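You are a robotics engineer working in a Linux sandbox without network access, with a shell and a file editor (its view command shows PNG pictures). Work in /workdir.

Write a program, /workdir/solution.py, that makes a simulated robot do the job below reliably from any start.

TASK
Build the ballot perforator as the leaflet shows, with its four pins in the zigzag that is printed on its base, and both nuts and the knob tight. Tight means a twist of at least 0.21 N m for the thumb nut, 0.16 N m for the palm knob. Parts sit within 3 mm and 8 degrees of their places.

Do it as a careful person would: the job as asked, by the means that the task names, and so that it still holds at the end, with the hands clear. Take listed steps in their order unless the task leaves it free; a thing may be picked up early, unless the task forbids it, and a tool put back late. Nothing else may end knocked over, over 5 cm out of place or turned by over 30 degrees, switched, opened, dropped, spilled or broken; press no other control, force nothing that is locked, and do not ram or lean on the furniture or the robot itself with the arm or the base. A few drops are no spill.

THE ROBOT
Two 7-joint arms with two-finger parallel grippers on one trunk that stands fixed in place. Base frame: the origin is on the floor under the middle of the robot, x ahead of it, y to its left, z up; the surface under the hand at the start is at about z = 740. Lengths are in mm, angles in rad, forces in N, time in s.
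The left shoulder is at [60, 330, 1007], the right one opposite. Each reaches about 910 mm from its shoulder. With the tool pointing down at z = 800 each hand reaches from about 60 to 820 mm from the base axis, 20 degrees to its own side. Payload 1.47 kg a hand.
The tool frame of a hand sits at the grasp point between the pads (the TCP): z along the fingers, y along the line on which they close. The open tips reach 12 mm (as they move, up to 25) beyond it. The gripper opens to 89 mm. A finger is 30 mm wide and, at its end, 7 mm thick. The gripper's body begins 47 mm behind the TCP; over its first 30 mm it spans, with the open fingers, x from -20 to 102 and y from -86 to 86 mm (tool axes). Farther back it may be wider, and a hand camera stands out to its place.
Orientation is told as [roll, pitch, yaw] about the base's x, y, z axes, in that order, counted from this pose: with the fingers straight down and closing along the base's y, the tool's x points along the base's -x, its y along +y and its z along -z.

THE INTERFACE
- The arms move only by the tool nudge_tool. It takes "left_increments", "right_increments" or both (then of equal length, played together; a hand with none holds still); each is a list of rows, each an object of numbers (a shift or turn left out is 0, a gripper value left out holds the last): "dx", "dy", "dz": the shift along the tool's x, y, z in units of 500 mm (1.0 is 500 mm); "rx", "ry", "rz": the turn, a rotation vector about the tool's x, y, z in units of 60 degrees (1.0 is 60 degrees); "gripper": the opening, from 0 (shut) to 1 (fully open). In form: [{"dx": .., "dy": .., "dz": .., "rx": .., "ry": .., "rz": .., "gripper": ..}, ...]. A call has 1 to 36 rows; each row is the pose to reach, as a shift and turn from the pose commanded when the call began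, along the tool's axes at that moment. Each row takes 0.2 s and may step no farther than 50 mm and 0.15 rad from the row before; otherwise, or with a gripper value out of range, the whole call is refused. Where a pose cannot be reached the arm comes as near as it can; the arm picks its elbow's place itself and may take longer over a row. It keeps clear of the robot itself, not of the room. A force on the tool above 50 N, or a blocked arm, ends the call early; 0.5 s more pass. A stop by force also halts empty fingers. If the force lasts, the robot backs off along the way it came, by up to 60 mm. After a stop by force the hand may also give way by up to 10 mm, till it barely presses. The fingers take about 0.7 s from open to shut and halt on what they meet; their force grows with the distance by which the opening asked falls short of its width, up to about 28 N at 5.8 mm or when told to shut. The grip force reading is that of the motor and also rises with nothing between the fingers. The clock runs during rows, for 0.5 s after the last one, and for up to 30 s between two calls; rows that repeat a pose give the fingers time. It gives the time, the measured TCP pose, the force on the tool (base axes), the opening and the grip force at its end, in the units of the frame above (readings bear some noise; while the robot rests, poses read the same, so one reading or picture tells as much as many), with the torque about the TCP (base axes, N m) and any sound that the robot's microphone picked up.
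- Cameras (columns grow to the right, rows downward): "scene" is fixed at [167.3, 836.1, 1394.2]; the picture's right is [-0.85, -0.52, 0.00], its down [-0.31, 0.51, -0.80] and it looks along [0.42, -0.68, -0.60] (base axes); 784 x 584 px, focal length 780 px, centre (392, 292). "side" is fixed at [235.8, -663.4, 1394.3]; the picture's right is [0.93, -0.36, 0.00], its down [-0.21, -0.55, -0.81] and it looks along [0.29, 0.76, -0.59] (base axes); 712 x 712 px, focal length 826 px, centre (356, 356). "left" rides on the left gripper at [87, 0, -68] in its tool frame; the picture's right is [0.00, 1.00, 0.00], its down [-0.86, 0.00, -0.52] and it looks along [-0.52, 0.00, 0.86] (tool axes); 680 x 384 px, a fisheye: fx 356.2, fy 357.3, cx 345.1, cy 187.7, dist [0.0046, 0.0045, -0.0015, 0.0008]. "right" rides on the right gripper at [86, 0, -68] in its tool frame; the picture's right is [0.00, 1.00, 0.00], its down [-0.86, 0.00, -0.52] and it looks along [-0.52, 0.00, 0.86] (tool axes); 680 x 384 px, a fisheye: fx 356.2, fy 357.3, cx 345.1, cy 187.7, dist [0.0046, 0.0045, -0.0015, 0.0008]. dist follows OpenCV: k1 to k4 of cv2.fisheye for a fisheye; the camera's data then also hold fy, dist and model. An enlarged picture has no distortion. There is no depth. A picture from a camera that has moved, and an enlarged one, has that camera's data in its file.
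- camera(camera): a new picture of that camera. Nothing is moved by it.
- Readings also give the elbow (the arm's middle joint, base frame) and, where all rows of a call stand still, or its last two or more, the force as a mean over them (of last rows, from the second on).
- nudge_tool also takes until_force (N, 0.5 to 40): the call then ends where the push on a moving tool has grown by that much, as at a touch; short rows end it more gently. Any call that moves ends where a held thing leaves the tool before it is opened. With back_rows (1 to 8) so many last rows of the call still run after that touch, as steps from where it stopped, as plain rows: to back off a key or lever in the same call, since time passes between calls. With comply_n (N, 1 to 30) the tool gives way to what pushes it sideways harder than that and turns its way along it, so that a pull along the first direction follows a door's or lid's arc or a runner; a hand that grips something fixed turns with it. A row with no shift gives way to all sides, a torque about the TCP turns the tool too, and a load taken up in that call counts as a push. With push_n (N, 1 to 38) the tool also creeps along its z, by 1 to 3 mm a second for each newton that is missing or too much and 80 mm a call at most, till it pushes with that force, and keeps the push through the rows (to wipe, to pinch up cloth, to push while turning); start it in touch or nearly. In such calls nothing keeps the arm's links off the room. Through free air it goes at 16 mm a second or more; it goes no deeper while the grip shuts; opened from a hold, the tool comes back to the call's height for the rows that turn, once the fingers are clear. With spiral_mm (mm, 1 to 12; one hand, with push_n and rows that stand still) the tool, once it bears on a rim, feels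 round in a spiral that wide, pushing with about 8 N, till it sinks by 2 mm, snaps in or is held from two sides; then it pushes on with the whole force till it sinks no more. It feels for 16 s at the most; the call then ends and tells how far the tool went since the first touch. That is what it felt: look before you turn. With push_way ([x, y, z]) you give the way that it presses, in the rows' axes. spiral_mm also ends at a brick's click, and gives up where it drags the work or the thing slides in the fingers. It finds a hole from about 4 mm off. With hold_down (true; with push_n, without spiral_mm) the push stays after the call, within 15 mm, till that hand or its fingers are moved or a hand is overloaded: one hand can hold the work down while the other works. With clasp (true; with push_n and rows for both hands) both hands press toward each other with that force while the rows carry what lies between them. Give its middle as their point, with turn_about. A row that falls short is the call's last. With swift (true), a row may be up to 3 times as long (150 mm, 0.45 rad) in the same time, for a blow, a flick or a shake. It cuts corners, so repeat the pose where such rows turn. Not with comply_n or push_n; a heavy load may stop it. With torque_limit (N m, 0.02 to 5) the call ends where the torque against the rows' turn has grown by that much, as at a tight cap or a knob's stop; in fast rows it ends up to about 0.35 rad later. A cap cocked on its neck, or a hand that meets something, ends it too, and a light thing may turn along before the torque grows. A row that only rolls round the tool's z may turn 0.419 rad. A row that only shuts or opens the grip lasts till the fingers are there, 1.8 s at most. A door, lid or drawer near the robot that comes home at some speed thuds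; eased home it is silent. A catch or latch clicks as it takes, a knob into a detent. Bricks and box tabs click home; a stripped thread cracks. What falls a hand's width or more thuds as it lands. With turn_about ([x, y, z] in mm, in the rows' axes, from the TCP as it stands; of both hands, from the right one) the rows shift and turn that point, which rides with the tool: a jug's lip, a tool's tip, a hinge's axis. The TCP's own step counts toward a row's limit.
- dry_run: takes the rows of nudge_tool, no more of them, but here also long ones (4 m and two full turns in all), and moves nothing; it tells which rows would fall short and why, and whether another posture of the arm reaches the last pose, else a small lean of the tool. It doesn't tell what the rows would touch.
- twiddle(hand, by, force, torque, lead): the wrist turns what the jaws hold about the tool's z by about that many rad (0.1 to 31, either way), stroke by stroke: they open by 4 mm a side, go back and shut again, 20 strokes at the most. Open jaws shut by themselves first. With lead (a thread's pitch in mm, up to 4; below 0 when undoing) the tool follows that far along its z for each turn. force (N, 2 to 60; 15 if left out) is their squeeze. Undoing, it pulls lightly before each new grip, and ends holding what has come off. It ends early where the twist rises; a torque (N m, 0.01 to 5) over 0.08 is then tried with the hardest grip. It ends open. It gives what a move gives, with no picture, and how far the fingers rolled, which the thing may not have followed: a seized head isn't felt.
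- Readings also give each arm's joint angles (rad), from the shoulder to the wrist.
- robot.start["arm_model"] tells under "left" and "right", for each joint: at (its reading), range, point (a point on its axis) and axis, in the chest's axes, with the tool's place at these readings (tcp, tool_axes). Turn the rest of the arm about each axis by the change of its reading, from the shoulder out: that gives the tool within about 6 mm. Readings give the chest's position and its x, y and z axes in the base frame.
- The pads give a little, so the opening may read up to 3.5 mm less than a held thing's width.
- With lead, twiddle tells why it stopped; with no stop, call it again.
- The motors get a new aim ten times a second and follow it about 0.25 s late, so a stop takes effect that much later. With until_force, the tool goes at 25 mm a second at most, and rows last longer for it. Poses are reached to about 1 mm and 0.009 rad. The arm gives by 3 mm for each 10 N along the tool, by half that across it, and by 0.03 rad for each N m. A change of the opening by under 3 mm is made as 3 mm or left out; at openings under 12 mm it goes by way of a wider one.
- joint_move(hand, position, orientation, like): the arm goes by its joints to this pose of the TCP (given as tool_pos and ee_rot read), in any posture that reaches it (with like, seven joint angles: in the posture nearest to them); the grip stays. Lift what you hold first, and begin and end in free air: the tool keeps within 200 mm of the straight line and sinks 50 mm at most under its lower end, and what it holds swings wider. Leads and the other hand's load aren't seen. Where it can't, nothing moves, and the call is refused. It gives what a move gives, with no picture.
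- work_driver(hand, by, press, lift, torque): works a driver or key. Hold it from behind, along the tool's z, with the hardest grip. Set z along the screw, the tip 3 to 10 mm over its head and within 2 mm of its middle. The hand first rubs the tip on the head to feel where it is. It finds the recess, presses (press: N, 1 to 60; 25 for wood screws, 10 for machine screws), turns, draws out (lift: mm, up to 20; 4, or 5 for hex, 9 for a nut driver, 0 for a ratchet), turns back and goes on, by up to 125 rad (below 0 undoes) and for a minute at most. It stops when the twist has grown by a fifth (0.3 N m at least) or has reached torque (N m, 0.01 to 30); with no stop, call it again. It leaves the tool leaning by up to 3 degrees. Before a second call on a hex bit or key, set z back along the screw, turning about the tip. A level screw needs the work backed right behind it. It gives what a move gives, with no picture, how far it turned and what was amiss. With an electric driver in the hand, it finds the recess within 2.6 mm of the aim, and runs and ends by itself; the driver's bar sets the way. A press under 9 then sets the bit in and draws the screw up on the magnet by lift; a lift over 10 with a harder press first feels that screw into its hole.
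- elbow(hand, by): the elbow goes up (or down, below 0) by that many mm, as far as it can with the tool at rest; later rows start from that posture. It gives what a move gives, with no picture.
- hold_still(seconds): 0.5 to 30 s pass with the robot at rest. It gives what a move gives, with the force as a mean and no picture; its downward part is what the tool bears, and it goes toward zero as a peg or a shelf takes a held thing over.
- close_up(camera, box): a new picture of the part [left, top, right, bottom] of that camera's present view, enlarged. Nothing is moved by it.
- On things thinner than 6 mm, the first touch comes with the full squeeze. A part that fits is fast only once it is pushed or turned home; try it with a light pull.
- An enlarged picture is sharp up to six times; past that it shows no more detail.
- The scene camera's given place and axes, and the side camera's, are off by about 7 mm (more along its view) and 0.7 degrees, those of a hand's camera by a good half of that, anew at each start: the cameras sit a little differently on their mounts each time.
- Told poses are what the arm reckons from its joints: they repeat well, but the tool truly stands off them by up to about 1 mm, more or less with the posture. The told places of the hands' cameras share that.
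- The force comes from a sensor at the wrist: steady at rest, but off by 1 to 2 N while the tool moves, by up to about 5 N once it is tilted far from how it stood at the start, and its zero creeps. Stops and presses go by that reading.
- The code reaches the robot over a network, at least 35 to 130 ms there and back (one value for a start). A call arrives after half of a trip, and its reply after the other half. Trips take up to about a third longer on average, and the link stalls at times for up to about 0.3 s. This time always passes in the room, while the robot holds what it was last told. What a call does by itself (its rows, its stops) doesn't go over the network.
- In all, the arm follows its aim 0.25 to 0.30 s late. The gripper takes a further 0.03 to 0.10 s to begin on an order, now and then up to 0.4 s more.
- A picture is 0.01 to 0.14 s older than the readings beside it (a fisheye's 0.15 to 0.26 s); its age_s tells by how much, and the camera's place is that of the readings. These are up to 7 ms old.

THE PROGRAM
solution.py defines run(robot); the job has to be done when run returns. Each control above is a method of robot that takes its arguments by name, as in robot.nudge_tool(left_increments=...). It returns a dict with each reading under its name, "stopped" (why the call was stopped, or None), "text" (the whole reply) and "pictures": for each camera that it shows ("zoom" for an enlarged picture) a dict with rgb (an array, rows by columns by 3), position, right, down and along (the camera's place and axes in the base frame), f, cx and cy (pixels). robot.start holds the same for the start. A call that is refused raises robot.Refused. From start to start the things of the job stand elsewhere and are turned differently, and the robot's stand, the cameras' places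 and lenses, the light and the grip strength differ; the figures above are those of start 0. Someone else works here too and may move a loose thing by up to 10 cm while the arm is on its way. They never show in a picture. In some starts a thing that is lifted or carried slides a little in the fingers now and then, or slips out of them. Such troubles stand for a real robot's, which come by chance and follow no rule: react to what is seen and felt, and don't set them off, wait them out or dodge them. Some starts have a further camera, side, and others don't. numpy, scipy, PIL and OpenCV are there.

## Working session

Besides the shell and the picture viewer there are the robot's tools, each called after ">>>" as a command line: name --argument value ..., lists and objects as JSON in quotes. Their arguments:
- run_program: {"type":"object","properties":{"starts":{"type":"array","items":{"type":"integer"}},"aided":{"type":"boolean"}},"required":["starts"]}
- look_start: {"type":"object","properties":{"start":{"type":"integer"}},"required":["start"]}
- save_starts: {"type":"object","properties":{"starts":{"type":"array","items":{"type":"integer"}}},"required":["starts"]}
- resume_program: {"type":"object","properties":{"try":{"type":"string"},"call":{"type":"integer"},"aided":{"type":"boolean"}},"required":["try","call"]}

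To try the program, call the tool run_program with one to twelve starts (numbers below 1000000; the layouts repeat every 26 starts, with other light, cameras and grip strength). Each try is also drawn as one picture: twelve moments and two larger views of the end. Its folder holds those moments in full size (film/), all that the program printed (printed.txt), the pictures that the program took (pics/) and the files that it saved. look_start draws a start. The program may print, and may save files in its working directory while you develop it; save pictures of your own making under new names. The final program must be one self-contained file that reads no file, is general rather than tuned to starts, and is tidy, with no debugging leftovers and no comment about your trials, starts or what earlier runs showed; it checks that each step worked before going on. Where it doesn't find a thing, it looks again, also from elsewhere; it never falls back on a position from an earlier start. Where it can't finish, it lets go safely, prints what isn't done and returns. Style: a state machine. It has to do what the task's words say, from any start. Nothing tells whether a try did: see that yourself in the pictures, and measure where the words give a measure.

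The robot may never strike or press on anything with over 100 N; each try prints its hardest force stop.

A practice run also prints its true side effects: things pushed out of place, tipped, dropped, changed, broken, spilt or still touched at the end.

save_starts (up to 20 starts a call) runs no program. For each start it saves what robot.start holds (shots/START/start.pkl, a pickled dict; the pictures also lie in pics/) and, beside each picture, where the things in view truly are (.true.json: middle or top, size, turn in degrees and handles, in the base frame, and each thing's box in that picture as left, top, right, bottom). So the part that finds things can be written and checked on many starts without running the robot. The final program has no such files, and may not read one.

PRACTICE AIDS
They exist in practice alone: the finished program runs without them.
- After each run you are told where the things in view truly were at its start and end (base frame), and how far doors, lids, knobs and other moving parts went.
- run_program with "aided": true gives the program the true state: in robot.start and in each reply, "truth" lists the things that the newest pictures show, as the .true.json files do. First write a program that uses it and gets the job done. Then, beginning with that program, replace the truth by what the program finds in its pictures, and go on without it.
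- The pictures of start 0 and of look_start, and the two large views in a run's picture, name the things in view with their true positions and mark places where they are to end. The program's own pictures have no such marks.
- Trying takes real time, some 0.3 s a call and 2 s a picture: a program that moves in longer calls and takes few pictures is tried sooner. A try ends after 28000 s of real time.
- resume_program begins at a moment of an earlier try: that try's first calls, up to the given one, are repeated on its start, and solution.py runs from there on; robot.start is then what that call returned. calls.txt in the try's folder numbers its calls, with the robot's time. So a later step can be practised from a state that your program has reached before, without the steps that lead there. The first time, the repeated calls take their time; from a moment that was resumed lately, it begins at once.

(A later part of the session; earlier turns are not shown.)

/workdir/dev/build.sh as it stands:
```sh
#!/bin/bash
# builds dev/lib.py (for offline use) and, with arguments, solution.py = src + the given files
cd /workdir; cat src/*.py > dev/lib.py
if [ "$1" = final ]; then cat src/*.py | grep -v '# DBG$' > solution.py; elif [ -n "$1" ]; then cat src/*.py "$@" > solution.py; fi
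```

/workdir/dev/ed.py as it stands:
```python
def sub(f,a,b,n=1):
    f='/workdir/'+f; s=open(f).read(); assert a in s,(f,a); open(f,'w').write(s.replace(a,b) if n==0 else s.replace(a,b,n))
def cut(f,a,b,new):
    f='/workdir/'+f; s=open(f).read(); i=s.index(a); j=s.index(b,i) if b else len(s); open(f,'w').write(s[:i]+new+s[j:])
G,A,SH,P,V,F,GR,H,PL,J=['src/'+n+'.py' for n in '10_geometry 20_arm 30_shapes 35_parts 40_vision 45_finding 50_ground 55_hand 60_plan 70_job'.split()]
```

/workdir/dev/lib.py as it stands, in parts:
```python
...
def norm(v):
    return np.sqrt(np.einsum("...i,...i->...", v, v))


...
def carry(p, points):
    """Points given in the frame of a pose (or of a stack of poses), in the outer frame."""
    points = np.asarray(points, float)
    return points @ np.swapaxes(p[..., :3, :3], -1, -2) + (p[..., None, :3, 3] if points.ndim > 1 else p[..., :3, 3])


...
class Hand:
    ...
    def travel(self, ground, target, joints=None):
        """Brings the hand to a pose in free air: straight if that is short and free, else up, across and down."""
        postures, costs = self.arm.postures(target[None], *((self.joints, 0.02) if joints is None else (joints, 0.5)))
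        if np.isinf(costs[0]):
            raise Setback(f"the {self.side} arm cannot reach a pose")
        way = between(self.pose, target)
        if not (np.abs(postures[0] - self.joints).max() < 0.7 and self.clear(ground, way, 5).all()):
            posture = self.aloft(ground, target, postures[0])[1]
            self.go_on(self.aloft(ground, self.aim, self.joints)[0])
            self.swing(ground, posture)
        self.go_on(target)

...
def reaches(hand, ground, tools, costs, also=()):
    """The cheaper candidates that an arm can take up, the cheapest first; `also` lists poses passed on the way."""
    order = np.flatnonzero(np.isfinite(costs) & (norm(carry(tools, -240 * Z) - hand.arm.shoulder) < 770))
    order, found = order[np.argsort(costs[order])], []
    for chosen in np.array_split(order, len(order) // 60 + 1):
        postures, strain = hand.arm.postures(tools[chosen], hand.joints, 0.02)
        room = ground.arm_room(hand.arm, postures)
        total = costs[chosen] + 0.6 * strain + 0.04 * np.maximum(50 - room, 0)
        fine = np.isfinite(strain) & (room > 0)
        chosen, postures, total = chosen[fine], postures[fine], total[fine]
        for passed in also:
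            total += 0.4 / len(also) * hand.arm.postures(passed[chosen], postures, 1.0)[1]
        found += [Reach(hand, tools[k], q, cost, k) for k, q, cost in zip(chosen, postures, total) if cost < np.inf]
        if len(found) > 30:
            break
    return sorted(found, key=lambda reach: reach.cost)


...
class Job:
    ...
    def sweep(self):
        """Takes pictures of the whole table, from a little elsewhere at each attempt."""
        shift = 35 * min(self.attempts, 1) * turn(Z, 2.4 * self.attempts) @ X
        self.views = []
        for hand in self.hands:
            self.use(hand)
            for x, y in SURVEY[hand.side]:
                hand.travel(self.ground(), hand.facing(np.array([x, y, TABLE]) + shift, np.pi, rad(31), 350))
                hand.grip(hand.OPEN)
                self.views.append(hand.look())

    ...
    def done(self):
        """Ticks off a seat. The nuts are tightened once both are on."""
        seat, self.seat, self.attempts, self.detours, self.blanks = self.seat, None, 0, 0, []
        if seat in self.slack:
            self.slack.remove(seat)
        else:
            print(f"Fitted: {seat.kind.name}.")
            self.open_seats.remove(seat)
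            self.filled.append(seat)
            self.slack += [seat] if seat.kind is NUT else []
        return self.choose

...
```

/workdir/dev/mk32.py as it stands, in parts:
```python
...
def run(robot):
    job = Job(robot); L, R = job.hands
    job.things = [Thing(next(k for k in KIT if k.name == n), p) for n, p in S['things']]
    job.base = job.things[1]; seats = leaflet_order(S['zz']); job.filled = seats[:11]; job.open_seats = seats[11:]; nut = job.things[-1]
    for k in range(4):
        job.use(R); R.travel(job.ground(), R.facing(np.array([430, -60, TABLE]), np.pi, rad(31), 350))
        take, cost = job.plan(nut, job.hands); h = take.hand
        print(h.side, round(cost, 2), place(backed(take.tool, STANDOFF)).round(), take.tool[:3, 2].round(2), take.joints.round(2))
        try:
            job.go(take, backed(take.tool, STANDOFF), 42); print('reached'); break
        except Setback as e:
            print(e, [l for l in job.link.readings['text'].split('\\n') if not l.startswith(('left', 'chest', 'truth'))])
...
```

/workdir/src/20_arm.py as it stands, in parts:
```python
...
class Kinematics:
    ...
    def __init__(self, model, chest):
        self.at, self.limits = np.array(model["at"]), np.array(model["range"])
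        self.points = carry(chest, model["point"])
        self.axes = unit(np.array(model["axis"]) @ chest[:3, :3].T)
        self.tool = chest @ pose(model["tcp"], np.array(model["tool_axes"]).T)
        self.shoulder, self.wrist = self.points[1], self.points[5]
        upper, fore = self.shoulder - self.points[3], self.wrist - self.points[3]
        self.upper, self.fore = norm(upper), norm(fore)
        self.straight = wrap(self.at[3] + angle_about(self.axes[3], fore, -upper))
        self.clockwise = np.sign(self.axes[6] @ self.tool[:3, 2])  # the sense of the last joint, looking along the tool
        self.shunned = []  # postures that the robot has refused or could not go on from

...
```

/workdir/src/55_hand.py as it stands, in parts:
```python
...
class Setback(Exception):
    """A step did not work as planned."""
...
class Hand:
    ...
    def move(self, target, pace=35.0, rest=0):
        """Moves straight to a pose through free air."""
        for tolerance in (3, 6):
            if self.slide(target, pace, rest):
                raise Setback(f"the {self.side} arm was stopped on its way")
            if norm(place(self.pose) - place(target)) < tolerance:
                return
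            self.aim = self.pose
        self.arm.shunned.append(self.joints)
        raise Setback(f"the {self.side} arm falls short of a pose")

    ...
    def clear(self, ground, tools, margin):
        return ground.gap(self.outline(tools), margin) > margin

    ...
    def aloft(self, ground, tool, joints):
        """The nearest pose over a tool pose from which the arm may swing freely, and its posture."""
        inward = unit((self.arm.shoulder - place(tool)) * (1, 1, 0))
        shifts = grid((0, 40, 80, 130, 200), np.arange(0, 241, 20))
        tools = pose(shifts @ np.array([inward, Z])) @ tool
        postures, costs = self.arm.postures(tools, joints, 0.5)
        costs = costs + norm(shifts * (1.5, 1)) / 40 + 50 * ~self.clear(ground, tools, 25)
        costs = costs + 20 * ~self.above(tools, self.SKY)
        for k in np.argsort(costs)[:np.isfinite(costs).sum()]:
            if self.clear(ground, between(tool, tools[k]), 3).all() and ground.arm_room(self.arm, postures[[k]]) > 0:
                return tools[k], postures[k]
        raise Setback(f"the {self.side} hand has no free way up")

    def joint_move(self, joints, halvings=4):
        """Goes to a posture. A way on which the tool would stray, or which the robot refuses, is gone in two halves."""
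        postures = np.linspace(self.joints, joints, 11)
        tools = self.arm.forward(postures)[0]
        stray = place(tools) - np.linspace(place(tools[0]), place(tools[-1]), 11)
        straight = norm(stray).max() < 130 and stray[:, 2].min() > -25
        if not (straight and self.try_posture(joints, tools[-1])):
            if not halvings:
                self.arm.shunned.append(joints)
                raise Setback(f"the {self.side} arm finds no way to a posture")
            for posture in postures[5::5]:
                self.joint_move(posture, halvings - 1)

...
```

```bash
cd /workdir/dev && cat > tmp.py <<'E'
from ed import *
sub(PL,"    order = np.flatnonzero(np.isfinite(costs) & (norm(carry(tools, -240",
"""    other_shoulder = hand.arm.shoulder[:2] * (1, -1)
    costs = costs + 0.12 * np.maximum(240 - norm(carry(tools, -300 * Z)[:, :2] - other_shoulder), 0)  # the wrist keeps off it
    order = np.flatnonzero(np.isfinite(costs) & (norm(carry(tools, -240""")
E
python3 tmp.py; ./build.sh; python3 mk32.py | tail -4; sed -i "s/print('reached'); break/h.move(raised(take.tool, 25)); print('reached'); h.arm.shunned.append(h.joints)/" s32.py && cat lib.py s32.py > ../solution.py
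```

```text
left 30.44 [465.53 146.03 766.85] z [ 0.59 -0.59 -0.56] x [ 0.39 -0.4   0.83] [ 0.2   0.72 -0.11  2.66 -0.63 -1.21 -0.1 ]
right 30.7 [463.41 148.14 764.98] z [ 0.64 -0.64 -0.44] x [ 0.31 -0.31  0.9 ] [ 1.3   1.25 -0.19  0.95 -0.8   1.55  2.25]
right 31.01 [470.32 141.23 769.01] z [ 0.46 -0.45 -0.77] x [-0.54  0.54 -0.64] [ 1.11  0.95 -0.06  1.29 -0.66  1.22 -0.95]
left 31.24 [477.75 133.8  769.01] z [-0.45  0.45 -0.77] x [ 0.54 -0.54 -0.64] [ 0.54  0.8  -0.02  1.5  -0.16  1.53 -0.2 ]
```

>>> run_program --starts '[30032]' --aided true

```text
start 30032: the program ran to its end; ended at 35 s after 13 calls; force stops 0; side effects: none; picture: runs/059_start30032/film.png
truly, at the start (base frame, mm): perforator base middle [645.0, 140.0, 792.0], turned -90.0 degrees; die plate middle [536.0, 399.0, 750.0], turned -106.0 degrees; guide plate middle [674.0, 402.0, 757.0], turned -90.0 degrees; pin plate middle [509.0, -62.0, 756.0], turned -105.0 degrees; press plate middle [612.0, -80.0, 762.0], turned -87.0 degrees; marking pin middle [440.0, 167.0, 745.0], turned 27.0 degrees; marking pin middle [545.0, 221.0, 745.0], turned 118.0 degrees; marking pin middle [725.0, 286.0, 745.0], turned 166.0 degrees; marking pin middle [791.0, 300.0, 745.0], turned 88.0 degrees; buffer sleeve middle [609.0, 266.0, 750.0], turned -50.0 degrees; buffer sleeve middle [818.0, 455.0, 750.0], turned -18.0 degrees; thumb nut middle [657.0, -241.0, 747.0], turned -172.0 degrees; thumb nut middle [749.0, -305.0, 747.0], turned -117.0 degrees; palm knob middle [687.0, -153.0, 756.0], turned 67.0 degrees; plate rest middle [567.0, -82.0, 746.0], turned -87.0 degrees; plate rest middle [629.0, 402.0, 746.0], turned -90.0 degrees
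truly, at the end (base frame, mm): perforator base middle [645.0, 140.0, 792.0], turned -90.0 degrees; die plate middle [536.0, 399.0, 750.0], turned -106.0 degrees; guide plate middle [674.0, 402.0, 757.0], turned -90.0 degrees; pin plate middle [509.0, -62.0, 756.0], turned -105.0 degrees; press plate middle [612.0, -80.0, 762.0], turned -87.0 degrees; marking pin middle [440.0, 167.0, 745.0], turned 27.0 degrees; marking pin middle [545.0, 221.0, 745.0], turned 118.0 degrees; marking pin middle [725.0, 286.0, 745.0], turned 166.0 degrees; marking pin middle [791.0, 300.0, 745.0], turned 88.0 degrees; buffer sleeve middle [609.0, 266.0, 750.0], turned -50.0 degrees; buffer sleeve middle [818.0, 455.0, 750.0], turned -18.0 degrees; thumb nut middle [657.0, -241.0, 747.0], turned -172.0 degrees; thumb nut middle [749.0, -305.0, 747.0], turned -117.0 degrees; palm knob middle [687.0, -153.0, 756.0], turned 67.0 degrees; plate rest middle [567.0, -82.0, 746.0], turned -87.0 degrees
left 30.44 [433. 178. 798.] [ 0.59 -0.59 -0.56] [ 0.2   0.72 -0.11  2.66 -0.63 -1.21 -0.1 ]
reached
right 30.71 [428. 183. 789.] [ 0.64 -0.64 -0.44] [ 1.3   1.25 -0.19  0.95 -0.8   1.55  2.25]
the right hand has no free way up ['time: 35.0', 'right_tool_pos: [390.8, -60.2, 989.2]', 'right_ee_rot: [0.002, 0.539, 3.14]', 'right_wrist_force: [0.2, -0.5, 0.2]', 'right_mean force: [0.07, -0.23, 0.28]', 'right_torque: [0.06, 0.02, 0.04]', 'right_grip_width: 42.0', 'right_grasp_force: 0.0', 'right_joint angles: [0.733, -0.398, 0.091, 2.512, -0.552, 0.723, 1.187]', 'right_elbow: [8.0, -370.1, 1297.0]', "right joints allow a turn about the tool's z of: [2.967, -4.538]"]
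right 30.71 [428. 183. 789.] [ 0.64 -0.64 -0.44] [ 1.3   1.25 -0.19  0.95 -0.8   1.55  2.25]
the right hand has no free way up ['time: 35.0', 'right_tool_pos: [390.8, -60.2, 989.2]', 'right_ee_rot: [0.002, 0.539, 3.14]', 'right_wrist_force: [0.2, -0.5, 0.2]', 'right_mean force: [0.07, -0.23, 0.28]', 'right_torque: [0.06, 0.02, 0.04]', 'right_grip_width: 42.0', 'right_grasp_force: 0.0', 'right_joint angles: [0.733, -0.398, 0.091, 2.512, -0.552, 0.723, 1.187]', 'right_elbow: [8.0, -370.1, 1297.0]', "right joints allow a turn about the tool's z of: [2.967, -4.538]"]
right 30.71 [428. 183. 789.] [ 0.64 -0.64 -0.44] [ 1.3   1.25 -0.19  0.95 -0.8   1.55  2.25]
the right hand has no free way up ['time: 35.0', 'right_tool_pos: [390.8, -60.2, 989.2]', 'right_ee_rot: [0.002, 0.539, 3.14]', 'right_wrist_force: [0.2, -0.5, 0.2]', 'right_mean force: [0.07, -0.23, 0.28]', 'right_torque: [0.06, 0.02, 0.04]', 'right_grip_width: 42.0', 'right_grasp_force: 0.0', 'right_joint angles: [0.733, -0.398, 0.091, 2.512, -0.552, 0.723, 1.187]', 'right_elbow: [8.0, -370.1, 1297.0]', "right joints allow a turn about the tool's z of: [2.967, -4.538]"]
```

```bash
cd /workdir/dev && grep -n "raise Setback" ../src/55_hand.py && cat > tmp.py <<'E'
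from ed import *
import re
sub(H,'''        self.arm.shunned.append(self.joints)
        raise Setback(f"the {self.side} arm falls short of a pose")''','''        raise self.dead_end(self.joints, "falls short of a pose")

    def dead_end(self, joints, reason):
        """The setback for a posture that leads nowhere; the next plans avoid that posture."""
        self.arm.shunned.append(joints)
        return Setback(f"the {self.side} arm {reason}")''')
sub(H,'raise Setback(f"the {self.side} hand has no free way up")','raise self.dead_end(joints, "has no free way up")')
sub(H,'''                self.arm.shunned.append(joints)
                raise Setback(f"the {self.side} arm finds no way to a posture")''','''                raise self.dead_end(joints, "finds no way to a posture")''')
sub(A,"# postures that the robot has refused or could not go on from","# postures that have led nowhere")
sub(J,"        if seat in self.slack:\n            self.slack.remove","        for hand in self.hands:\n            hand.arm.shunned.clear()\n        if seat in self.slack:\n            self.slack.remove")
E
python3 tmp.py; awk '/    def swing/{f=1} f{print; n++} n>16{exit}' ../src/55_hand.py | tail -7
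```

```text
96:                raise Setback(f"the {self.load.kind.name} has slipped")
148:                raise Setback(f"the {self.side} arm was stopped on its way")
153:        raise Setback(f"the {self.side} arm falls short of a pose")
189:        raise Setback(f"the {self.side} hand has no free way up")
200:                raise Setback(f"the {self.side} arm finds no way to a posture")
214:            raise Setback(f"the {self.side} arm was stopped on its way")
231:        raise Setback(f"the {self.side} arm has no free way across")
237:            raise Setback(f"the {self.side} arm cannot reach a pose")
                    and ground.arm_room(self.arm, postures[1:]).min() > 0):
                for stop in stops[1:] if shoulder or elbow else [joints]:
                    self.joint_move(stop)
                return
        raise Setback(f"the {self.side} arm has no free way across")

    def travel(self, ground, target, joints=None):
```

```bash
cd /workdir/dev && cat > tmp.py <<'E'
from ed import *
sub(H,'raise Setback(f"the {self.side} arm has no free way across")','raise self.dead_end(joints, "has no free way across")')
sub(H,'''        postures, costs = self.arm.postures(target[None], *((self.joints, 0.02) if joints is None else (joints, 0.5)))
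''','''        joints, pull = (self.joints, 0.02) if joints is None else (joints, 0.5)
        postures, costs = self.arm.postures(target[None], joints, pull)
''')
sub(H,'raise Setback(f"the {self.side} arm cannot reach a pose")','raise self.dead_end(joints, "cannot reach a pose")')
E
python3 tmp.py; ./build.sh; cat lib.py s32.py > ../solution.py
```

```text
(no output)
```

>>> run_program --starts '[30032]' --aided true

```text
start 30032: the program ran to its end; ended at 59 s after 22 calls; force stops 0; side effects: none; picture: runs/060_start30032/film.png
truly, at the start (base frame, mm): perforator base middle [645.0, 140.0, 792.0], turned -90.0 degrees; die plate middle [536.0, 399.0, 750.0], turned -106.0 degrees; guide plate middle [674.0, 402.0, 757.0], turned -90.0 degrees; pin plate middle [509.0, -62.0, 756.0], turned -105.0 degrees; press plate middle [612.0, -80.0, 762.0], turned -87.0 degrees; marking pin middle [440.0, 167.0, 745.0], turned 27.0 degrees; marking pin middle [545.0, 221.0, 745.0], turned 118.0 degrees; marking pin middle [725.0, 286.0, 745.0], turned 166.0 degrees; marking pin middle [791.0, 300.0, 745.0], turned 88.0 degrees; buffer sleeve middle [609.0, 266.0, 750.0], turned -50.0 degrees; buffer sleeve middle [818.0, 455.0, 750.0], turned -18.0 degrees; thumb nut middle [657.0, -241.0, 747.0], turned -172.0 degrees; thumb nut middle [749.0, -305.0, 747.0], turned -117.0 degrees; palm knob middle [687.0, -153.0, 756.0], turned 67.0 degrees; plate rest middle [567.0, -82.0, 746.0], turned -87.0 degrees; plate rest middle [629.0, 402.0, 746.0], turned -90.0 degrees
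truly, at the end (base frame, mm): perforator base middle [645.0, 140.0, 792.0], turned -90.0 degrees; die plate middle [536.0, 399.0, 750.0], turned -106.0 degrees; guide plate middle [674.0, 402.0, 757.0], turned -90.0 degrees; pin plate middle [509.0, -62.0, 756.0], turned -105.0 degrees; press plate middle [612.0, -80.0, 762.0], turned -87.0 degrees; marking pin middle [440.0, 167.0, 745.0], turned 27.0 degrees; marking pin middle [545.0, 221.0, 745.0], turned 118.0 degrees; marking pin middle [725.0, 286.0, 745.0], turned 166.0 degrees; marking pin middle [791.0, 300.0, 745.0], turned 88.0 degrees; buffer sleeve middle [609.0, 266.0, 750.0], turned -50.0 degrees; buffer sleeve middle [818.0, 455.0, 750.0], turned -18.0 degrees; thumb nut middle [657.0, -241.0, 747.0], turned -172.0 degrees; thumb nut middle [749.0, -305.0, 747.0], turned -117.0 degrees; palm knob middle [687.0, -153.0, 756.0], turned 67.0 degrees; plate rest middle [567.0, -82.0, 746.0], turned -87.0 degrees; pin block middle [780.0, 140.0, 755.0], turned -90.0 degrees
left 30.44 [433. 178. 798.] [ 0.59 -0.59 -0.56] [ 0.2   0.72 -0.11  2.66 -0.63 -1.21 -0.1 ]
reached
right 30.71 [428. 183. 789.] [ 0.64 -0.64 -0.44] [ 1.3   1.25 -0.19  0.95 -0.8   1.55  2.25]
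the right arm has no free way up ['time: 34.7', 'right_tool_pos: [390.9, -59.7, 988.7]', 'right_ee_rot: [0.005, 0.543, -3.138]', 'right_wrist_force: [0.5, -0.3, 0.0]', 'right_mean force: [0.25, -0.14, 0.09]', 'right_torque: [0.03, 0.06, 0.02]', 'right_grip_width: 42.0', 'right_grasp_force: 0.0', 'right_joint angles: [0.735, -0.396, 0.089, 2.512, -0.559, 0.721, 1.192]', 'right_elbow: [9.0, -369.9, 1298.0]', "right joints allow a turn about the tool's z of: [2.967, -4.538]"]
right 31.0 [445. 166. 811.] [ 0.46 -0.45 -0.77] [ 1.11  0.95 -0.06  1.29 -0.66  1.22 -0.95]
reached
left 31.23 [503. 109. 811.] [-0.45  0.45 -0.77] [ 0.54  0.8  -0.02  1.5  -0.16  1.53 -0.2 ]
reached
```

```bash
cd /workdir && dev/build.sh final && cp solution.py final_061.py && python3 -c "import solution" && diff final_054.py solution.py | grep '^>' ; awk 'length>132' solution.py | wc -l
```

```text
>         self.shunned = []  # postures that have led nowhere
>         raise self.dead_end(self.joints, "falls short of a pose")
> 
>     def dead_end(self, joints, reason):
>         """The setback for a posture that leads nowhere; the next plans avoid that posture."""
>         self.arm.shunned.append(joints)
>         return Setback(f"the {self.side} arm {reason}")
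>         raise self.dead_end(joints, "has no free way up")
>                 raise self.dead_end(joints, "finds no way to a posture")
>         raise self.dead_end(joints, "has no free way across")
>         joints, pull = (self.joints, 0.02) if joints is None else (joints, 0.5)
>         postures, costs = self.arm.postures(target[None], joints, pull)
>             raise self.dead_end(joints, "cannot reach a pose")
>     other_shoulder = hand.arm.shoulder[:2] * (1, -1)
>     costs = costs + 0.12 * np.maximum(240 - norm(carry(tools, -300 * Z)[:, :2] - other_shoulder), 0)  # the wrist keeps off it
>         for hand in self.hands:
>             hand.arm.shunned.clear()
0
```

>>> run_program --starts '[30032,9016,30008,30036,30037,30038,30039,30040]'

```text
start 30032: the program ran to its end; ended at 1542 s after 855 calls; force stops 0; side effects: none; picture: runs/061_start30032/film.png
truly, at the start (base frame, mm): perforator base middle [645.0, 140.0, 792.0], turned -90.0 degrees; die plate middle [536.0, 399.0, 750.0], turned -106.0 degrees; guide plate middle [674.0, 402.0, 757.0], turned -90.0 degrees; pin plate middle [509.0, -62.0, 756.0], turned -105.0 degrees; press plate middle [612.0, -80.0, 762.0], turned -87.0 degrees; marking pin middle [440.0, 167.0, 745.0], turned 27.0 degrees; marking pin middle [545.0, 221.0, 745.0], turned 118.0 degrees; marking pin middle [725.0, 286.0, 745.0], turned 166.0 degrees; marking pin middle [791.0, 300.0, 745.0], turned 88.0 degrees; buffer sleeve middle [609.0, 266.0, 750.0], turned -50.0 degrees; buffer sleeve middle [818.0, 455.0, 750.0], turned -18.0 degrees; thumb nut middle [657.0, -241.0, 747.0], turned -172.0 degrees; thumb nut middle [749.0, -305.0, 747.0], turned -117.0 degrees; palm knob middle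 [687.0, -153.0, 756.0], turned 67.0 degrees; plate rest middle [567.0, -82.0, 746.0], turned -87.0 degrees; plate rest middle [629.0, 402.0, 746.0], turned -90.0 degrees
truly, at the end (base frame, mm): perforator base middle [645.0, 140.0, 792.0], turned -90.0 degrees; die plate middle [645.0, 140.0, 764.0], turned -90.0 degrees; guide plate middle [644.0, 140.0, 773.0], turned -90.0 degrees; pin plate middle [644.0, 139.0, 802.0], turned -90.0 degrees; press plate middle [645.0, 140.0, 828.0], turned -90.0 degrees; marking pin middle [630.0, 151.0, 795.0], turned 91.0 degrees; marking pin middle [658.0, 129.0, 795.0], turned 55.0 degrees; marking pin middle [630.0, 107.0, 795.0], turned 113.0 degrees; marking pin middle [658.0, 173.0, 795.0], turned 124.0 degrees; buffer sleeve middle [645.0, 201.0, 788.0], turned -65.0 degrees; buffer sleeve middle [645.0, 78.0, 788.0], turned -64.0 degrees; thumb nut middle [645.0, 78.0, 835.0], turned 68.0 degrees; thumb nut middle [645.0, 202.0, 835.0], turned 60.0 degrees; palm knob middle [645.0, 140.0, 844.0], turned 142.0 degrees
Fitted: die plate.
Fitted: guide plate.
Fitted: buffer sleeve.
Fitted: buffer sleeve.
Fitted: pin plate.
Fitted: marking pin.
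Fitted: marking pin.
Fitted: marking pin.
Fitted: marking pin.
Fitted: press plate.
Fitted: thumb nut.
Fitted: thumb nut.
The thumb nut stands a twist of 0.45 N m.
The thumb nut stands a twist of 0.49 N m.
Setback: the palm knob has slipped.
The palm knob stands a twist of 0.68 N m.
Fitted: palm knob.
The perforator is built, with both nuts and the knob tight.

start 9016: the program ran to its end; ended at 1900 s after 1067 calls; force stops 0; side effects: none; picture: runs/061_start9016/film.png
truly, at the start (base frame, mm): perforator base middle [503.0, 155.0, 792.0], turned 170.0 degrees; die plate middle [526.0, 407.0, 756.0], turned -96.0 degrees; guide plate middle [635.0, 445.0, 754.0], turned 57.0 degrees; pin plate middle [446.0, 26.0, 752.0], turned -162.0 degrees; press plate middle [507.0, -150.0, 758.0], turned 128.0 degrees; marking pin middle [636.0, 204.0, 745.0], turned 21.0 degrees; marking pin middle [772.0, 424.0, 745.0], turned -3.0 degrees; marking pin middle [828.0, -185.0, 745.0], turned -83.0 degrees; marking pin middle [587.0, 273.0, 745.0], turned -78.0 degrees; buffer sleeve middle [464.0, 259.0, 750.0], turned 89.0 degrees; buffer sleeve middle [729.0, 354.0, 750.0], turned -66.0 degrees; thumb nut middle [639.0, 114.0, 747.0], turned 168.0 degrees; thumb nut middle [727.0, -216.0, 747.0], turned 39.0 degrees; palm knob middle [748.0, -3.0, 756.0], turned 55.0 degrees; plate rest middle [576.0, 380.0, 746.0], turned -99.0 degrees; plate rest middle [540.0, -42.0, 746.0], turned -107.0 degrees
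truly, at the end (base frame, mm): perforator base middle [503.0, 155.0, 792.0], turned 170.0 degrees; die plate middle [503.0, 154.0, 764.0], turned 170.0 degrees; guide plate middle [503.0, 154.0, 773.0], turned -10.0 degrees; pin plate middle [504.0, 154.0, 802.0], turned 170.0 degrees; press plate middle [503.0, 155.0, 828.0], turned 170.0 degrees; marking pin middle [533.0, 134.0, 795.0], turned -61.0 degrees; marking pin middle [473.0, 174.0, 795.0], turned -19.0 degrees; marking pin middle [490.0, 142.0, 795.0], turned 144.0 degrees; marking pin middle [516.0, 166.0, 795.0], turned -10.0 degrees; buffer sleeve middle [443.0, 166.0, 788.0], turned 80.0 degrees; buffer sleeve middle [564.0, 143.0, 788.0], turned -76.0 degrees; thumb nut middle [564.0, 144.0, 835.0], turned -44.0 degrees; thumb nut middle [442.0, 166.0, 834.0], turned -63.0 degrees; palm knob middle [503.0, 155.0, 844.0], turned 147.0 degrees
Fitted: die plate.
Fitted: guide plate.
Fitted: buffer sleeve.
Setback: the buffer sleeve has slipped.
Fitted: buffer sleeve.
Fitted: pin plate.
Fitted: marking pin.
Fitted: marking pin.
Setback: the grip has missed the marking pin.
Fitted: marking pin.
Fitted: marking pin.
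Fitted: press plate.
Fitted: thumb nut.
Fitted: thumb nut.
The thumb nut stands a twist of 0.28 N m.
The thumb nut stands a twist of 0.27 N m.
The palm knob stands a twist of 0.41 N m.
Fitted: palm knob.
The perforator is built, with both nuts and the knob tight.

start 30008: the program ran to its end; ended at 1575 s after 868 calls; force stops 0; side effects: none; picture: runs/061_start30008/film.png
truly, at the start (base frame, mm): perforator base middle [436.0, 173.0, 792.0], turned 178.0 degrees; die plate middle [593.0, 524.0, 754.0], turned -120.0 degrees; guide plate middle [811.0, 547.0, 745.0], turned 150.0 degrees; pin plate middle [494.0, -104.0, 744.0], turned 92.0 degrees; press plate middle [670.0, 61.0, 760.0], turned -45.0 degrees; marking pin middle [665.0, 380.0, 745.0], turned 139.0 degrees; marking pin middle [400.0, 342.0, 745.0], turned 143.0 degrees; marking pin middle [562.0, 341.0, 745.0], turned 179.0 degrees; marking pin middle [602.0, 345.0, 745.0], turned -171.0 degrees; buffer sleeve middle [743.0, 362.0, 750.0], turned -114.0 degrees; buffer sleeve middle [725.0, 427.0, 750.0], turned 98.0 degrees; thumb nut middle [777.0, 19.0, 747.0], turned -161.0 degrees; thumb nut middle [743.0, -166.0, 747.0], turned -94.0 degrees; palm knob middle [802.0, -45.0, 756.0], turned -97.0 degrees; plate rest middle [625.0, 3.0, 746.0], turned -62.0 degrees
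truly, at the end (base frame, mm): perforator base middle [436.0, 173.0, 792.0], turned 178.0 degrees; die plate middle [437.0, 174.0, 764.0], turned 179.0 degrees; guide plate middle [436.0, 173.0, 773.0], turned -2.0 degrees; pin plate middle [437.0, 173.0, 802.0], turned 179.0 degrees; press plate middle [436.0, 173.0, 828.0], turned -2.0 degrees; marking pin middle [404.0, 188.0, 795.0], turned -16.0 degrees; marking pin middle [448.0, 187.0, 795.0], turned -54.0 degrees; marking pin middle [469.0, 158.0, 795.0], turned 179.0 degrees; marking pin middle [425.0, 159.0, 795.0], turned 178.0 degrees; buffer sleeve middle [375.0, 175.0, 788.0], turned -100.0 degrees; buffer sleeve middle [498.0, 171.0, 788.0], turned 68.0 degrees; thumb nut middle [498.0, 171.0, 835.0], turned -53.0 degrees; thumb nut middle [374.0, 175.0, 835.0], turned 82.0 degrees; palm knob middle [436.0, 173.0, 844.0], turned 97.0 degrees
Fitted: die plate.
Fitted: guide plate.
Fitted: buffer sleeve.
Fitted: buffer sleeve.
Fitted: pin plate.
Fitted: marking pin.
Fitted: marking pin.
Fitted: marking pin.
Fitted: marking pin.
Fitted: press plate.
Setback: the grip has missed the thumb nut.
Fitted: thumb nut.
Fitted: thumb nut.
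The thumb nut stands a twist of 0.29 N m.
The thumb nut stands a twist of 0.27 N m.
The palm knob stands a twist of 0.42 N m.
Fitted: palm knob.
The perforator is built, with both nuts and the knob tight.

start 30036: the program ran to its end; ended at 1469 s after 809 calls; force stops 0; side effects: none; picture: runs/061_start30036/film.png
truly, at the start (base frame, mm): perforator base middle [419.0, 132.0, 792.0], turned -15.0 degrees; die plate middle [476.0, 472.0, 751.0], turned -45.0 degrees; guide plate middle [668.0, 327.0, 754.0], turned -121.0 degrees; pin plate middle [422.0, -151.0, 744.0], turned -31.0 degrees; press plate middle [617.0, -87.0, 759.0], turned 100.0 degrees; marking pin middle [622.0, 83.0, 745.0], turned 172.0 degrees; marking pin middle [682.0, -227.0, 745.0], turned 116.0 degrees; marking pin middle [794.0, 470.0, 745.0], turned -123.0 degrees; marking pin middle [666.0, 140.0, 745.0], turned 7.0 degrees; buffer sleeve middle [569.0, 123.0, 750.0], turned 179.0 degrees; buffer sleeve middle [459.0, 241.0, 750.0], turned -3.0 degrees; thumb nut middle [830.0, -224.0, 747.0], turned -94.0 degrees; thumb nut middle [582.0, 212.0, 747.0], turned -58.0 degrees; palm knob middle [706.0, -42.0, 756.0], turned 23.0 degrees; plate rest middle [560.0, -92.0, 746.0], turned -117.0 degrees; plate rest middle [595.0, 375.0, 746.0], turned -90.0 degrees
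truly, at the end (base frame, mm): perforator base middle [419.0, 132.0, 792.0], turned -15.0 degrees; die plate middle [419.0, 132.0, 764.0], turned 165.0 degrees; guide plate middle [419.0, 131.0, 773.0], turned 165.0 degrees; pin plate middle [420.0, 132.0, 802.0], turned -15.0 degrees; press plate middle [420.0, 132.0, 828.0], turned 165.0 degrees; marking pin middle [448.0, 110.0, 795.0], turned 156.0 degrees; marking pin middle [391.0, 154.0, 795.0], turned -167.0 degrees; marking pin middle [434.0, 142.0, 795.0], turned -29.0 degrees; marking pin middle [405.0, 121.0, 795.0], turned 164.0 degrees; buffer sleeve middle [360.0, 148.0, 788.0], turned -150.0 degrees; buffer sleeve middle [479.0, 116.0, 788.0], turned -3.0 degrees; thumb nut middle [359.0, 147.0, 835.0], turned 51.0 degrees; thumb nut middle [479.0, 116.0, 835.0], turned 107.0 degrees; palm knob middle [420.0, 132.0, 844.0], turned -111.0 degrees
Fitted: die plate.
Fitted: guide plate.
Setback: the grip has missed the buffer sleeve.
Fitted: buffer sleeve.
Fitted: buffer sleeve.
Fitted: pin plate.
Fitted: marking pin.
Fitted: marking pin.
Fitted: marking pin.
Fitted: marking pin.
Fitted: press plate.
Fitted: thumb nut.
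Fitted: thumb nut.
The thumb nut stands a twist of 0.38 N m.
The thumb nut stands a twist of 0.39 N m.
The palm knob stands a twist of 0.50 N m.
Fitted: palm knob.
The perforator is built, with both nuts and the knob tight.

start 30037: the program ran to its end; ended at 1419 s after 794 calls; force stops 0; side effects: none; picture: runs/061_start30037/film.png
truly, at the start (base frame, mm): perforator base middle [616.0, 168.0, 792.0], turned -93.0 degrees; die plate middle [402.0, 346.0, 744.0], turned -60.0 degrees; guide plate middle [702.0, 408.0, 757.0], turned -79.0 degrees; pin plate middle [790.0, -138.0, 744.0], turned 2.0 degrees; press plate middle [597.0, -150.0, 762.0], turned 37.0 degrees; marking pin middle [437.0, 108.0, 745.0], turned 28.0 degrees; marking pin middle [781.0, 212.0, 745.0], turned 174.0 degrees; marking pin middle [611.0, 41.0, 745.0], turned -88.0 degrees; marking pin middle [518.0, 50.0, 745.0], turned -164.0 degrees; buffer sleeve middle [515.0, 146.0, 750.0], turned -45.0 degrees; buffer sleeve middle [770.0, 298.0, 750.0], turned -1.0 degrees; thumb nut middle [395.0, 174.0, 747.0], turned -124.0 degrees; thumb nut middle [653.0, -211.0, 747.0], turned 19.0 degrees; palm knob middle [700.0, -290.0, 756.0], turned 63.0 degrees; plate rest middle [605.0, -89.0, 746.0], turned -92.0 degrees; plate rest middle [658.0, 400.0, 746.0], turned -79.0 degrees
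truly, at the end (base frame, mm): perforator base middle [615.0, 168.0, 792.0], turned -93.0 degrees; die plate middle [616.0, 168.0, 764.0], turned -93.0 degrees; guide plate middle [616.0, 169.0, 773.0], turned -93.0 degrees; pin plate middle [615.0, 169.0, 802.0], turned 87.0 degrees; press plate middle [616.0, 169.0, 828.0], turned 87.0 degrees; marking pin middle [602.0, 181.0, 795.0], turned 87.0 degrees; marking pin middle [631.0, 201.0, 795.0], turned 25.0 degrees; marking pin middle [629.0, 157.0, 795.0], turned 66.0 degrees; marking pin middle [600.0, 137.0, 795.0], turned 62.0 degrees; buffer sleeve middle [613.0, 106.0, 788.0], turned -50.0 degrees; buffer sleeve middle [619.0, 230.0, 788.0], turned -18.0 degrees; thumb nut middle [619.0, 230.0, 835.0], turned 5.0 degrees; thumb nut middle [612.0, 106.0, 834.0], turned 64.0 degrees; palm knob middle [616.0, 169.0, 844.0], turned -46.0 degrees
Fitted: die plate.
Fitted: guide plate.
Fitted: buffer sleeve.
Fitted: buffer sleeve.
Fitted: pin plate.
Fitted: marking pin.
Fitted: marking pin.
Fitted: marking pin.
Fitted: marking pin.
Fitted: press plate.
Fitted: thumb nut.
Fitted: thumb nut.
The thumb nut stands a twist of 0.45 N m.
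The thumb nut stands a twist of 0.39 N m.
The palm knob stands a twist of 0.61 N m.
Fitted: palm knob.
The perforator is built, with both nuts and the knob tight.

start 30038: the program ran to its end; ended at 2399 s after 1273 calls; force stops 0; side effects: none; picture: runs/061_start30038/film.png
truly, at the start (base frame, mm): perforator base middle [595.0, 140.0, 792.0], turned -90.0 degrees; die plate middle [529.0, 457.0, 750.0], turned 120.0 degrees; guide plate middle [680.0, 378.0, 755.0], turned -90.0 degrees; pin plate middle [386.0, 115.0, 744.0], turned 74.0 degrees; press plate middle [583.0, -207.0, 756.0], turned -172.0 degrees; marking pin middle [498.0, 112.0, 745.0], turned -176.0 degrees; marking pin middle [742.0, 278.0, 745.0], turned -99.0 degrees; marking pin middle [601.0, 299.0, 745.0], turned -167.0 degrees; marking pin middle [751.0, -169.0, 745.0], turned -159.0 degrees; buffer sleeve middle [674.0, 236.0, 750.0], turned 163.0 degrees; buffer sleeve middle [561.0, 8.0, 750.0], turned -112.0 degrees; thumb nut middle [832.0, -244.0, 747.0], turned -99.0 degrees; thumb nut middle [761.0, 14.0, 747.0], turned 178.0 degrees; palm knob middle [678.0, -285.0, 756.0], turned 10.0 degrees; plate rest middle [637.0, 437.0, 746.0], turned -74.0 degrees; plate rest middle [623.0, -106.0, 746.0], turned -82.0 degrees
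truly, at the end (base frame, mm): perforator base middle [595.0, 140.0, 792.0], turned -90.0 degrees; die plate middle [595.0, 140.0, 764.0], turned 90.0 degrees; guide plate middle [595.0, 140.0, 773.0], turned -90.0 degrees; pin plate middle [595.0, 140.0, 802.0], turned 90.0 degrees; press plate middle [595.0, 140.0, 828.0], turned -90.0 degrees; marking pin middle [581.0, 107.0, 795.0], turned 57.0 degrees; marking pin middle [609.0, 172.0, 795.0], turned -130.0 degrees; marking pin middle [609.0, 129.0, 795.0], turned 164.0 degrees; marking pin middle [581.0, 150.0, 795.0], turned 57.0 degrees; buffer sleeve middle [595.0, 201.0, 788.0], turned 178.0 degrees; buffer sleeve middle [595.0, 78.0, 788.0], turned -105.0 degrees; thumb nut middle [595.0, 78.0, 835.0], turned 79.0 degrees; thumb nut middle [595.0, 202.0, 834.0], turned 95.0 degrees; palm knob middle [595.0, 140.0, 844.0], turned -79.0 degrees
Fitted: die plate.
Setback: the guide plate has slipped.
Fitted: guide plate.
Setback: the buffer sleeve has slipped.
Fitted: buffer sleeve.
Fitted: buffer sleeve.
Fitted: pin plate.
Fitted: marking pin.
Fitted: marking pin.
Fitted: marking pin.
Fitted: marking pin.
Setback: the press plate is not where it was.
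Fitted: press plate.
Fitted: thumb nut.
Setback: the thumb nut has slipped.
Fitted: thumb nut.
The thumb nut stands a twist of 0.41 N m.
The thumb nut stands a twist of 0.37 N m.
The palm knob stands a twist of 0.50 N m.
Fitted: palm knob.
The perforator is built, with both nuts and the knob tight.

start 30039: the program ran to its end; ended at 1397 s after 760 calls; force stops 0; side effects: none; picture: runs/061_start30039/film.png
truly, at the start (base frame, mm): perforator base middle [483.0, 111.0, 792.0], turned -144.0 degrees; die plate middle [595.0, 524.0, 744.0], turned 158.0 degrees; guide plate middle [597.0, 318.0, 755.0], turned 103.0 degrees; pin plate middle [475.0, -87.0, 751.0], turned 151.0 degrees; press plate middle [706.0, -54.0, 759.0], turned -176.0 degrees; marking pin middle [615.0, 57.0, 745.0], turned 96.0 degrees; marking pin middle [634.0, 179.0, 745.0], turned -172.0 degrees; marking pin middle [671.0, 168.0, 745.0], turned -8.0 degrees; marking pin middle [722.0, 3.0, 745.0], turned 86.0 degrees; buffer sleeve middle [695.0, 348.0, 750.0], turned -11.0 degrees; buffer sleeve middle [683.0, 290.0, 750.0], turned -33.0 degrees; thumb nut middle [560.0, -259.0, 747.0], turned -163.0 degrees; thumb nut middle [764.0, -151.0, 747.0], turned 37.0 degrees; palm knob middle [772.0, -248.0, 756.0], turned -174.0 degrees; plate rest middle [588.0, -89.0, 746.0], turned -103.0 degrees; plate rest middle [534.0, 362.0, 746.0], turned -75.0 degrees
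truly, at the end (base frame, mm): perforator base middle [483.0, 111.0, 792.0], turned -144.0 degrees; die plate middle [483.0, 112.0, 764.0], turned 36.0 degrees; guide plate middle [482.0, 111.0, 773.0], turned 36.0 degrees; pin plate middle [483.0, 111.0, 802.0], turned -144.0 degrees; press plate middle [484.0, 111.0, 828.0], turned -144.0 degrees; marking pin middle [517.0, 119.0, 795.0], turned -156.0 degrees; marking pin middle [482.0, 92.0, 795.0], turned -173.0 degrees; marking pin middle [484.0, 129.0, 795.0], turned -8.0 degrees; marking pin middle [448.0, 102.0, 795.0], turned 139.0 degrees; buffer sleeve middle [433.0, 74.0, 788.0], turned -49.0 degrees; buffer sleeve middle [533.0, 148.0, 788.0], turned -41.0 degrees; thumb nut middle [533.0, 148.0, 835.0], turned -17.0 degrees; thumb nut middle [433.0, 75.0, 834.0], turned 70.0 degrees; palm knob middle [483.0, 111.0, 844.0], turned 117.0 degrees; plate rest middle [534.0, 362.0, 746.0], turned -75.0 degrees
Fitted: die plate.
Fitted: guide plate.
Fitted: buffer sleeve.
Fitted: buffer sleeve.
Fitted: pin plate.
Fitted: marking pin.
Fitted: marking pin.
Fitted: marking pin.
Fitted: marking pin.
Fitted: press plate.
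Fitted: thumb nut.
Fitted: thumb nut.
The thumb nut stands a twist of 0.38 N m.
The thumb nut stands a twist of 0.41 N m.
The palm knob stands a twist of 0.62 N m.
Fitted: palm knob.
The perforator is built, with both nuts and the knob tight.

start 30040: the program ran to its end; ended at 2775 s after 1452 calls; force stops 0; side effects: none; picture: runs/061_start30040/film.png
truly, at the start (base frame, mm): perforator base middle [645.0, 190.0, 792.0], turned -90.0 degrees; die plate middle [597.0, 428.0, 747.0], turned 31.0 degrees; guide plate middle [827.0, 478.0, 745.0], turned 112.0 degrees; pin plate middle [540.0, 26.0, 752.0], turned 2.0 degrees; press plate middle [511.0, 187.0, 750.0], turned -135.0 degrees; marking pin middle [803.0, 332.0, 745.0], turned 116.0 degrees; marking pin middle [726.0, 275.0, 745.0], turned -117.0 degrees; marking pin middle [675.0, 53.0, 745.0], turned -54.0 degrees; marking pin middle [725.0, 114.0, 745.0], turned -150.0 degrees; buffer sleeve middle [750.0, 331.0, 750.0], turned -107.0 degrees; buffer sleeve middle [726.0, 225.0, 750.0], turned -48.0 degrees; thumb nut middle [769.0, -41.0, 747.0], turned -29.0 degrees; thumb nut middle [644.0, -203.0, 747.0], turned -119.0 degrees; palm knob middle [777.0, -181.0, 756.0], turned 76.0 degrees; plate rest middle [616.0, -60.0, 746.0], turned -93.0 degrees
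truly, at the end (base frame, mm): perforator base middle [645.0, 190.0, 792.0], turned -90.0 degrees; die plate middle [645.0, 190.0, 764.0], turned 90.0 degrees; guide plate middle [645.0, 191.0, 773.0], turned 89.0 degrees; pin plate middle [646.0, 191.0, 802.0], turned 90.0 degrees; press plate middle [645.0, 190.0, 828.0], turned -90.0 degrees; marking pin middle [632.0, 202.0, 795.0], turned 73.0 degrees; marking pin middle [631.0, 158.0, 795.0], turned 68.0 degrees; marking pin middle [660.0, 224.0, 795.0], turned 22.0 degrees; marking pin middle [659.0, 180.0, 795.0], turned -136.0 degrees; buffer sleeve middle [645.0, 128.0, 788.0], turned -138.0 degrees; buffer sleeve middle [646.0, 252.0, 788.0], turned -33.0 degrees; thumb nut middle [645.0, 252.0, 835.0], turned 2.0 degrees; thumb nut middle [645.0, 128.0, 834.0], turned -2.0 degrees; palm knob middle [645.0, 190.0, 844.0], turned 179.0 degrees
Setback: the die plate has slipped.
Setback: the die plate has slipped.
Fitted: die plate.
Fitted: guide plate.
Fitted: buffer sleeve.
Fitted: buffer sleeve.
Fitted: pin plate.
Fitted: marking pin.
Fitted: marking pin.
Fitted: marking pin.
Setback: the marking pin has slipped.
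Fitted: marking pin.
Fitted: press plate.
Setback: the grip has missed the thumb nut.
Fitted: thumb nut.
Setback: the thumb nut has slipped.
Fitted: thumb nut.
The thumb nut stands a twist of 0.28 N m.
The thumb nut stands a twist of 0.31 N m.
Setback: the palm knob has slipped.
The palm knob stands a twist of 0.47 N m.
Fitted: palm knob.
The perforator is built, with both nuts and the knob tight.
```

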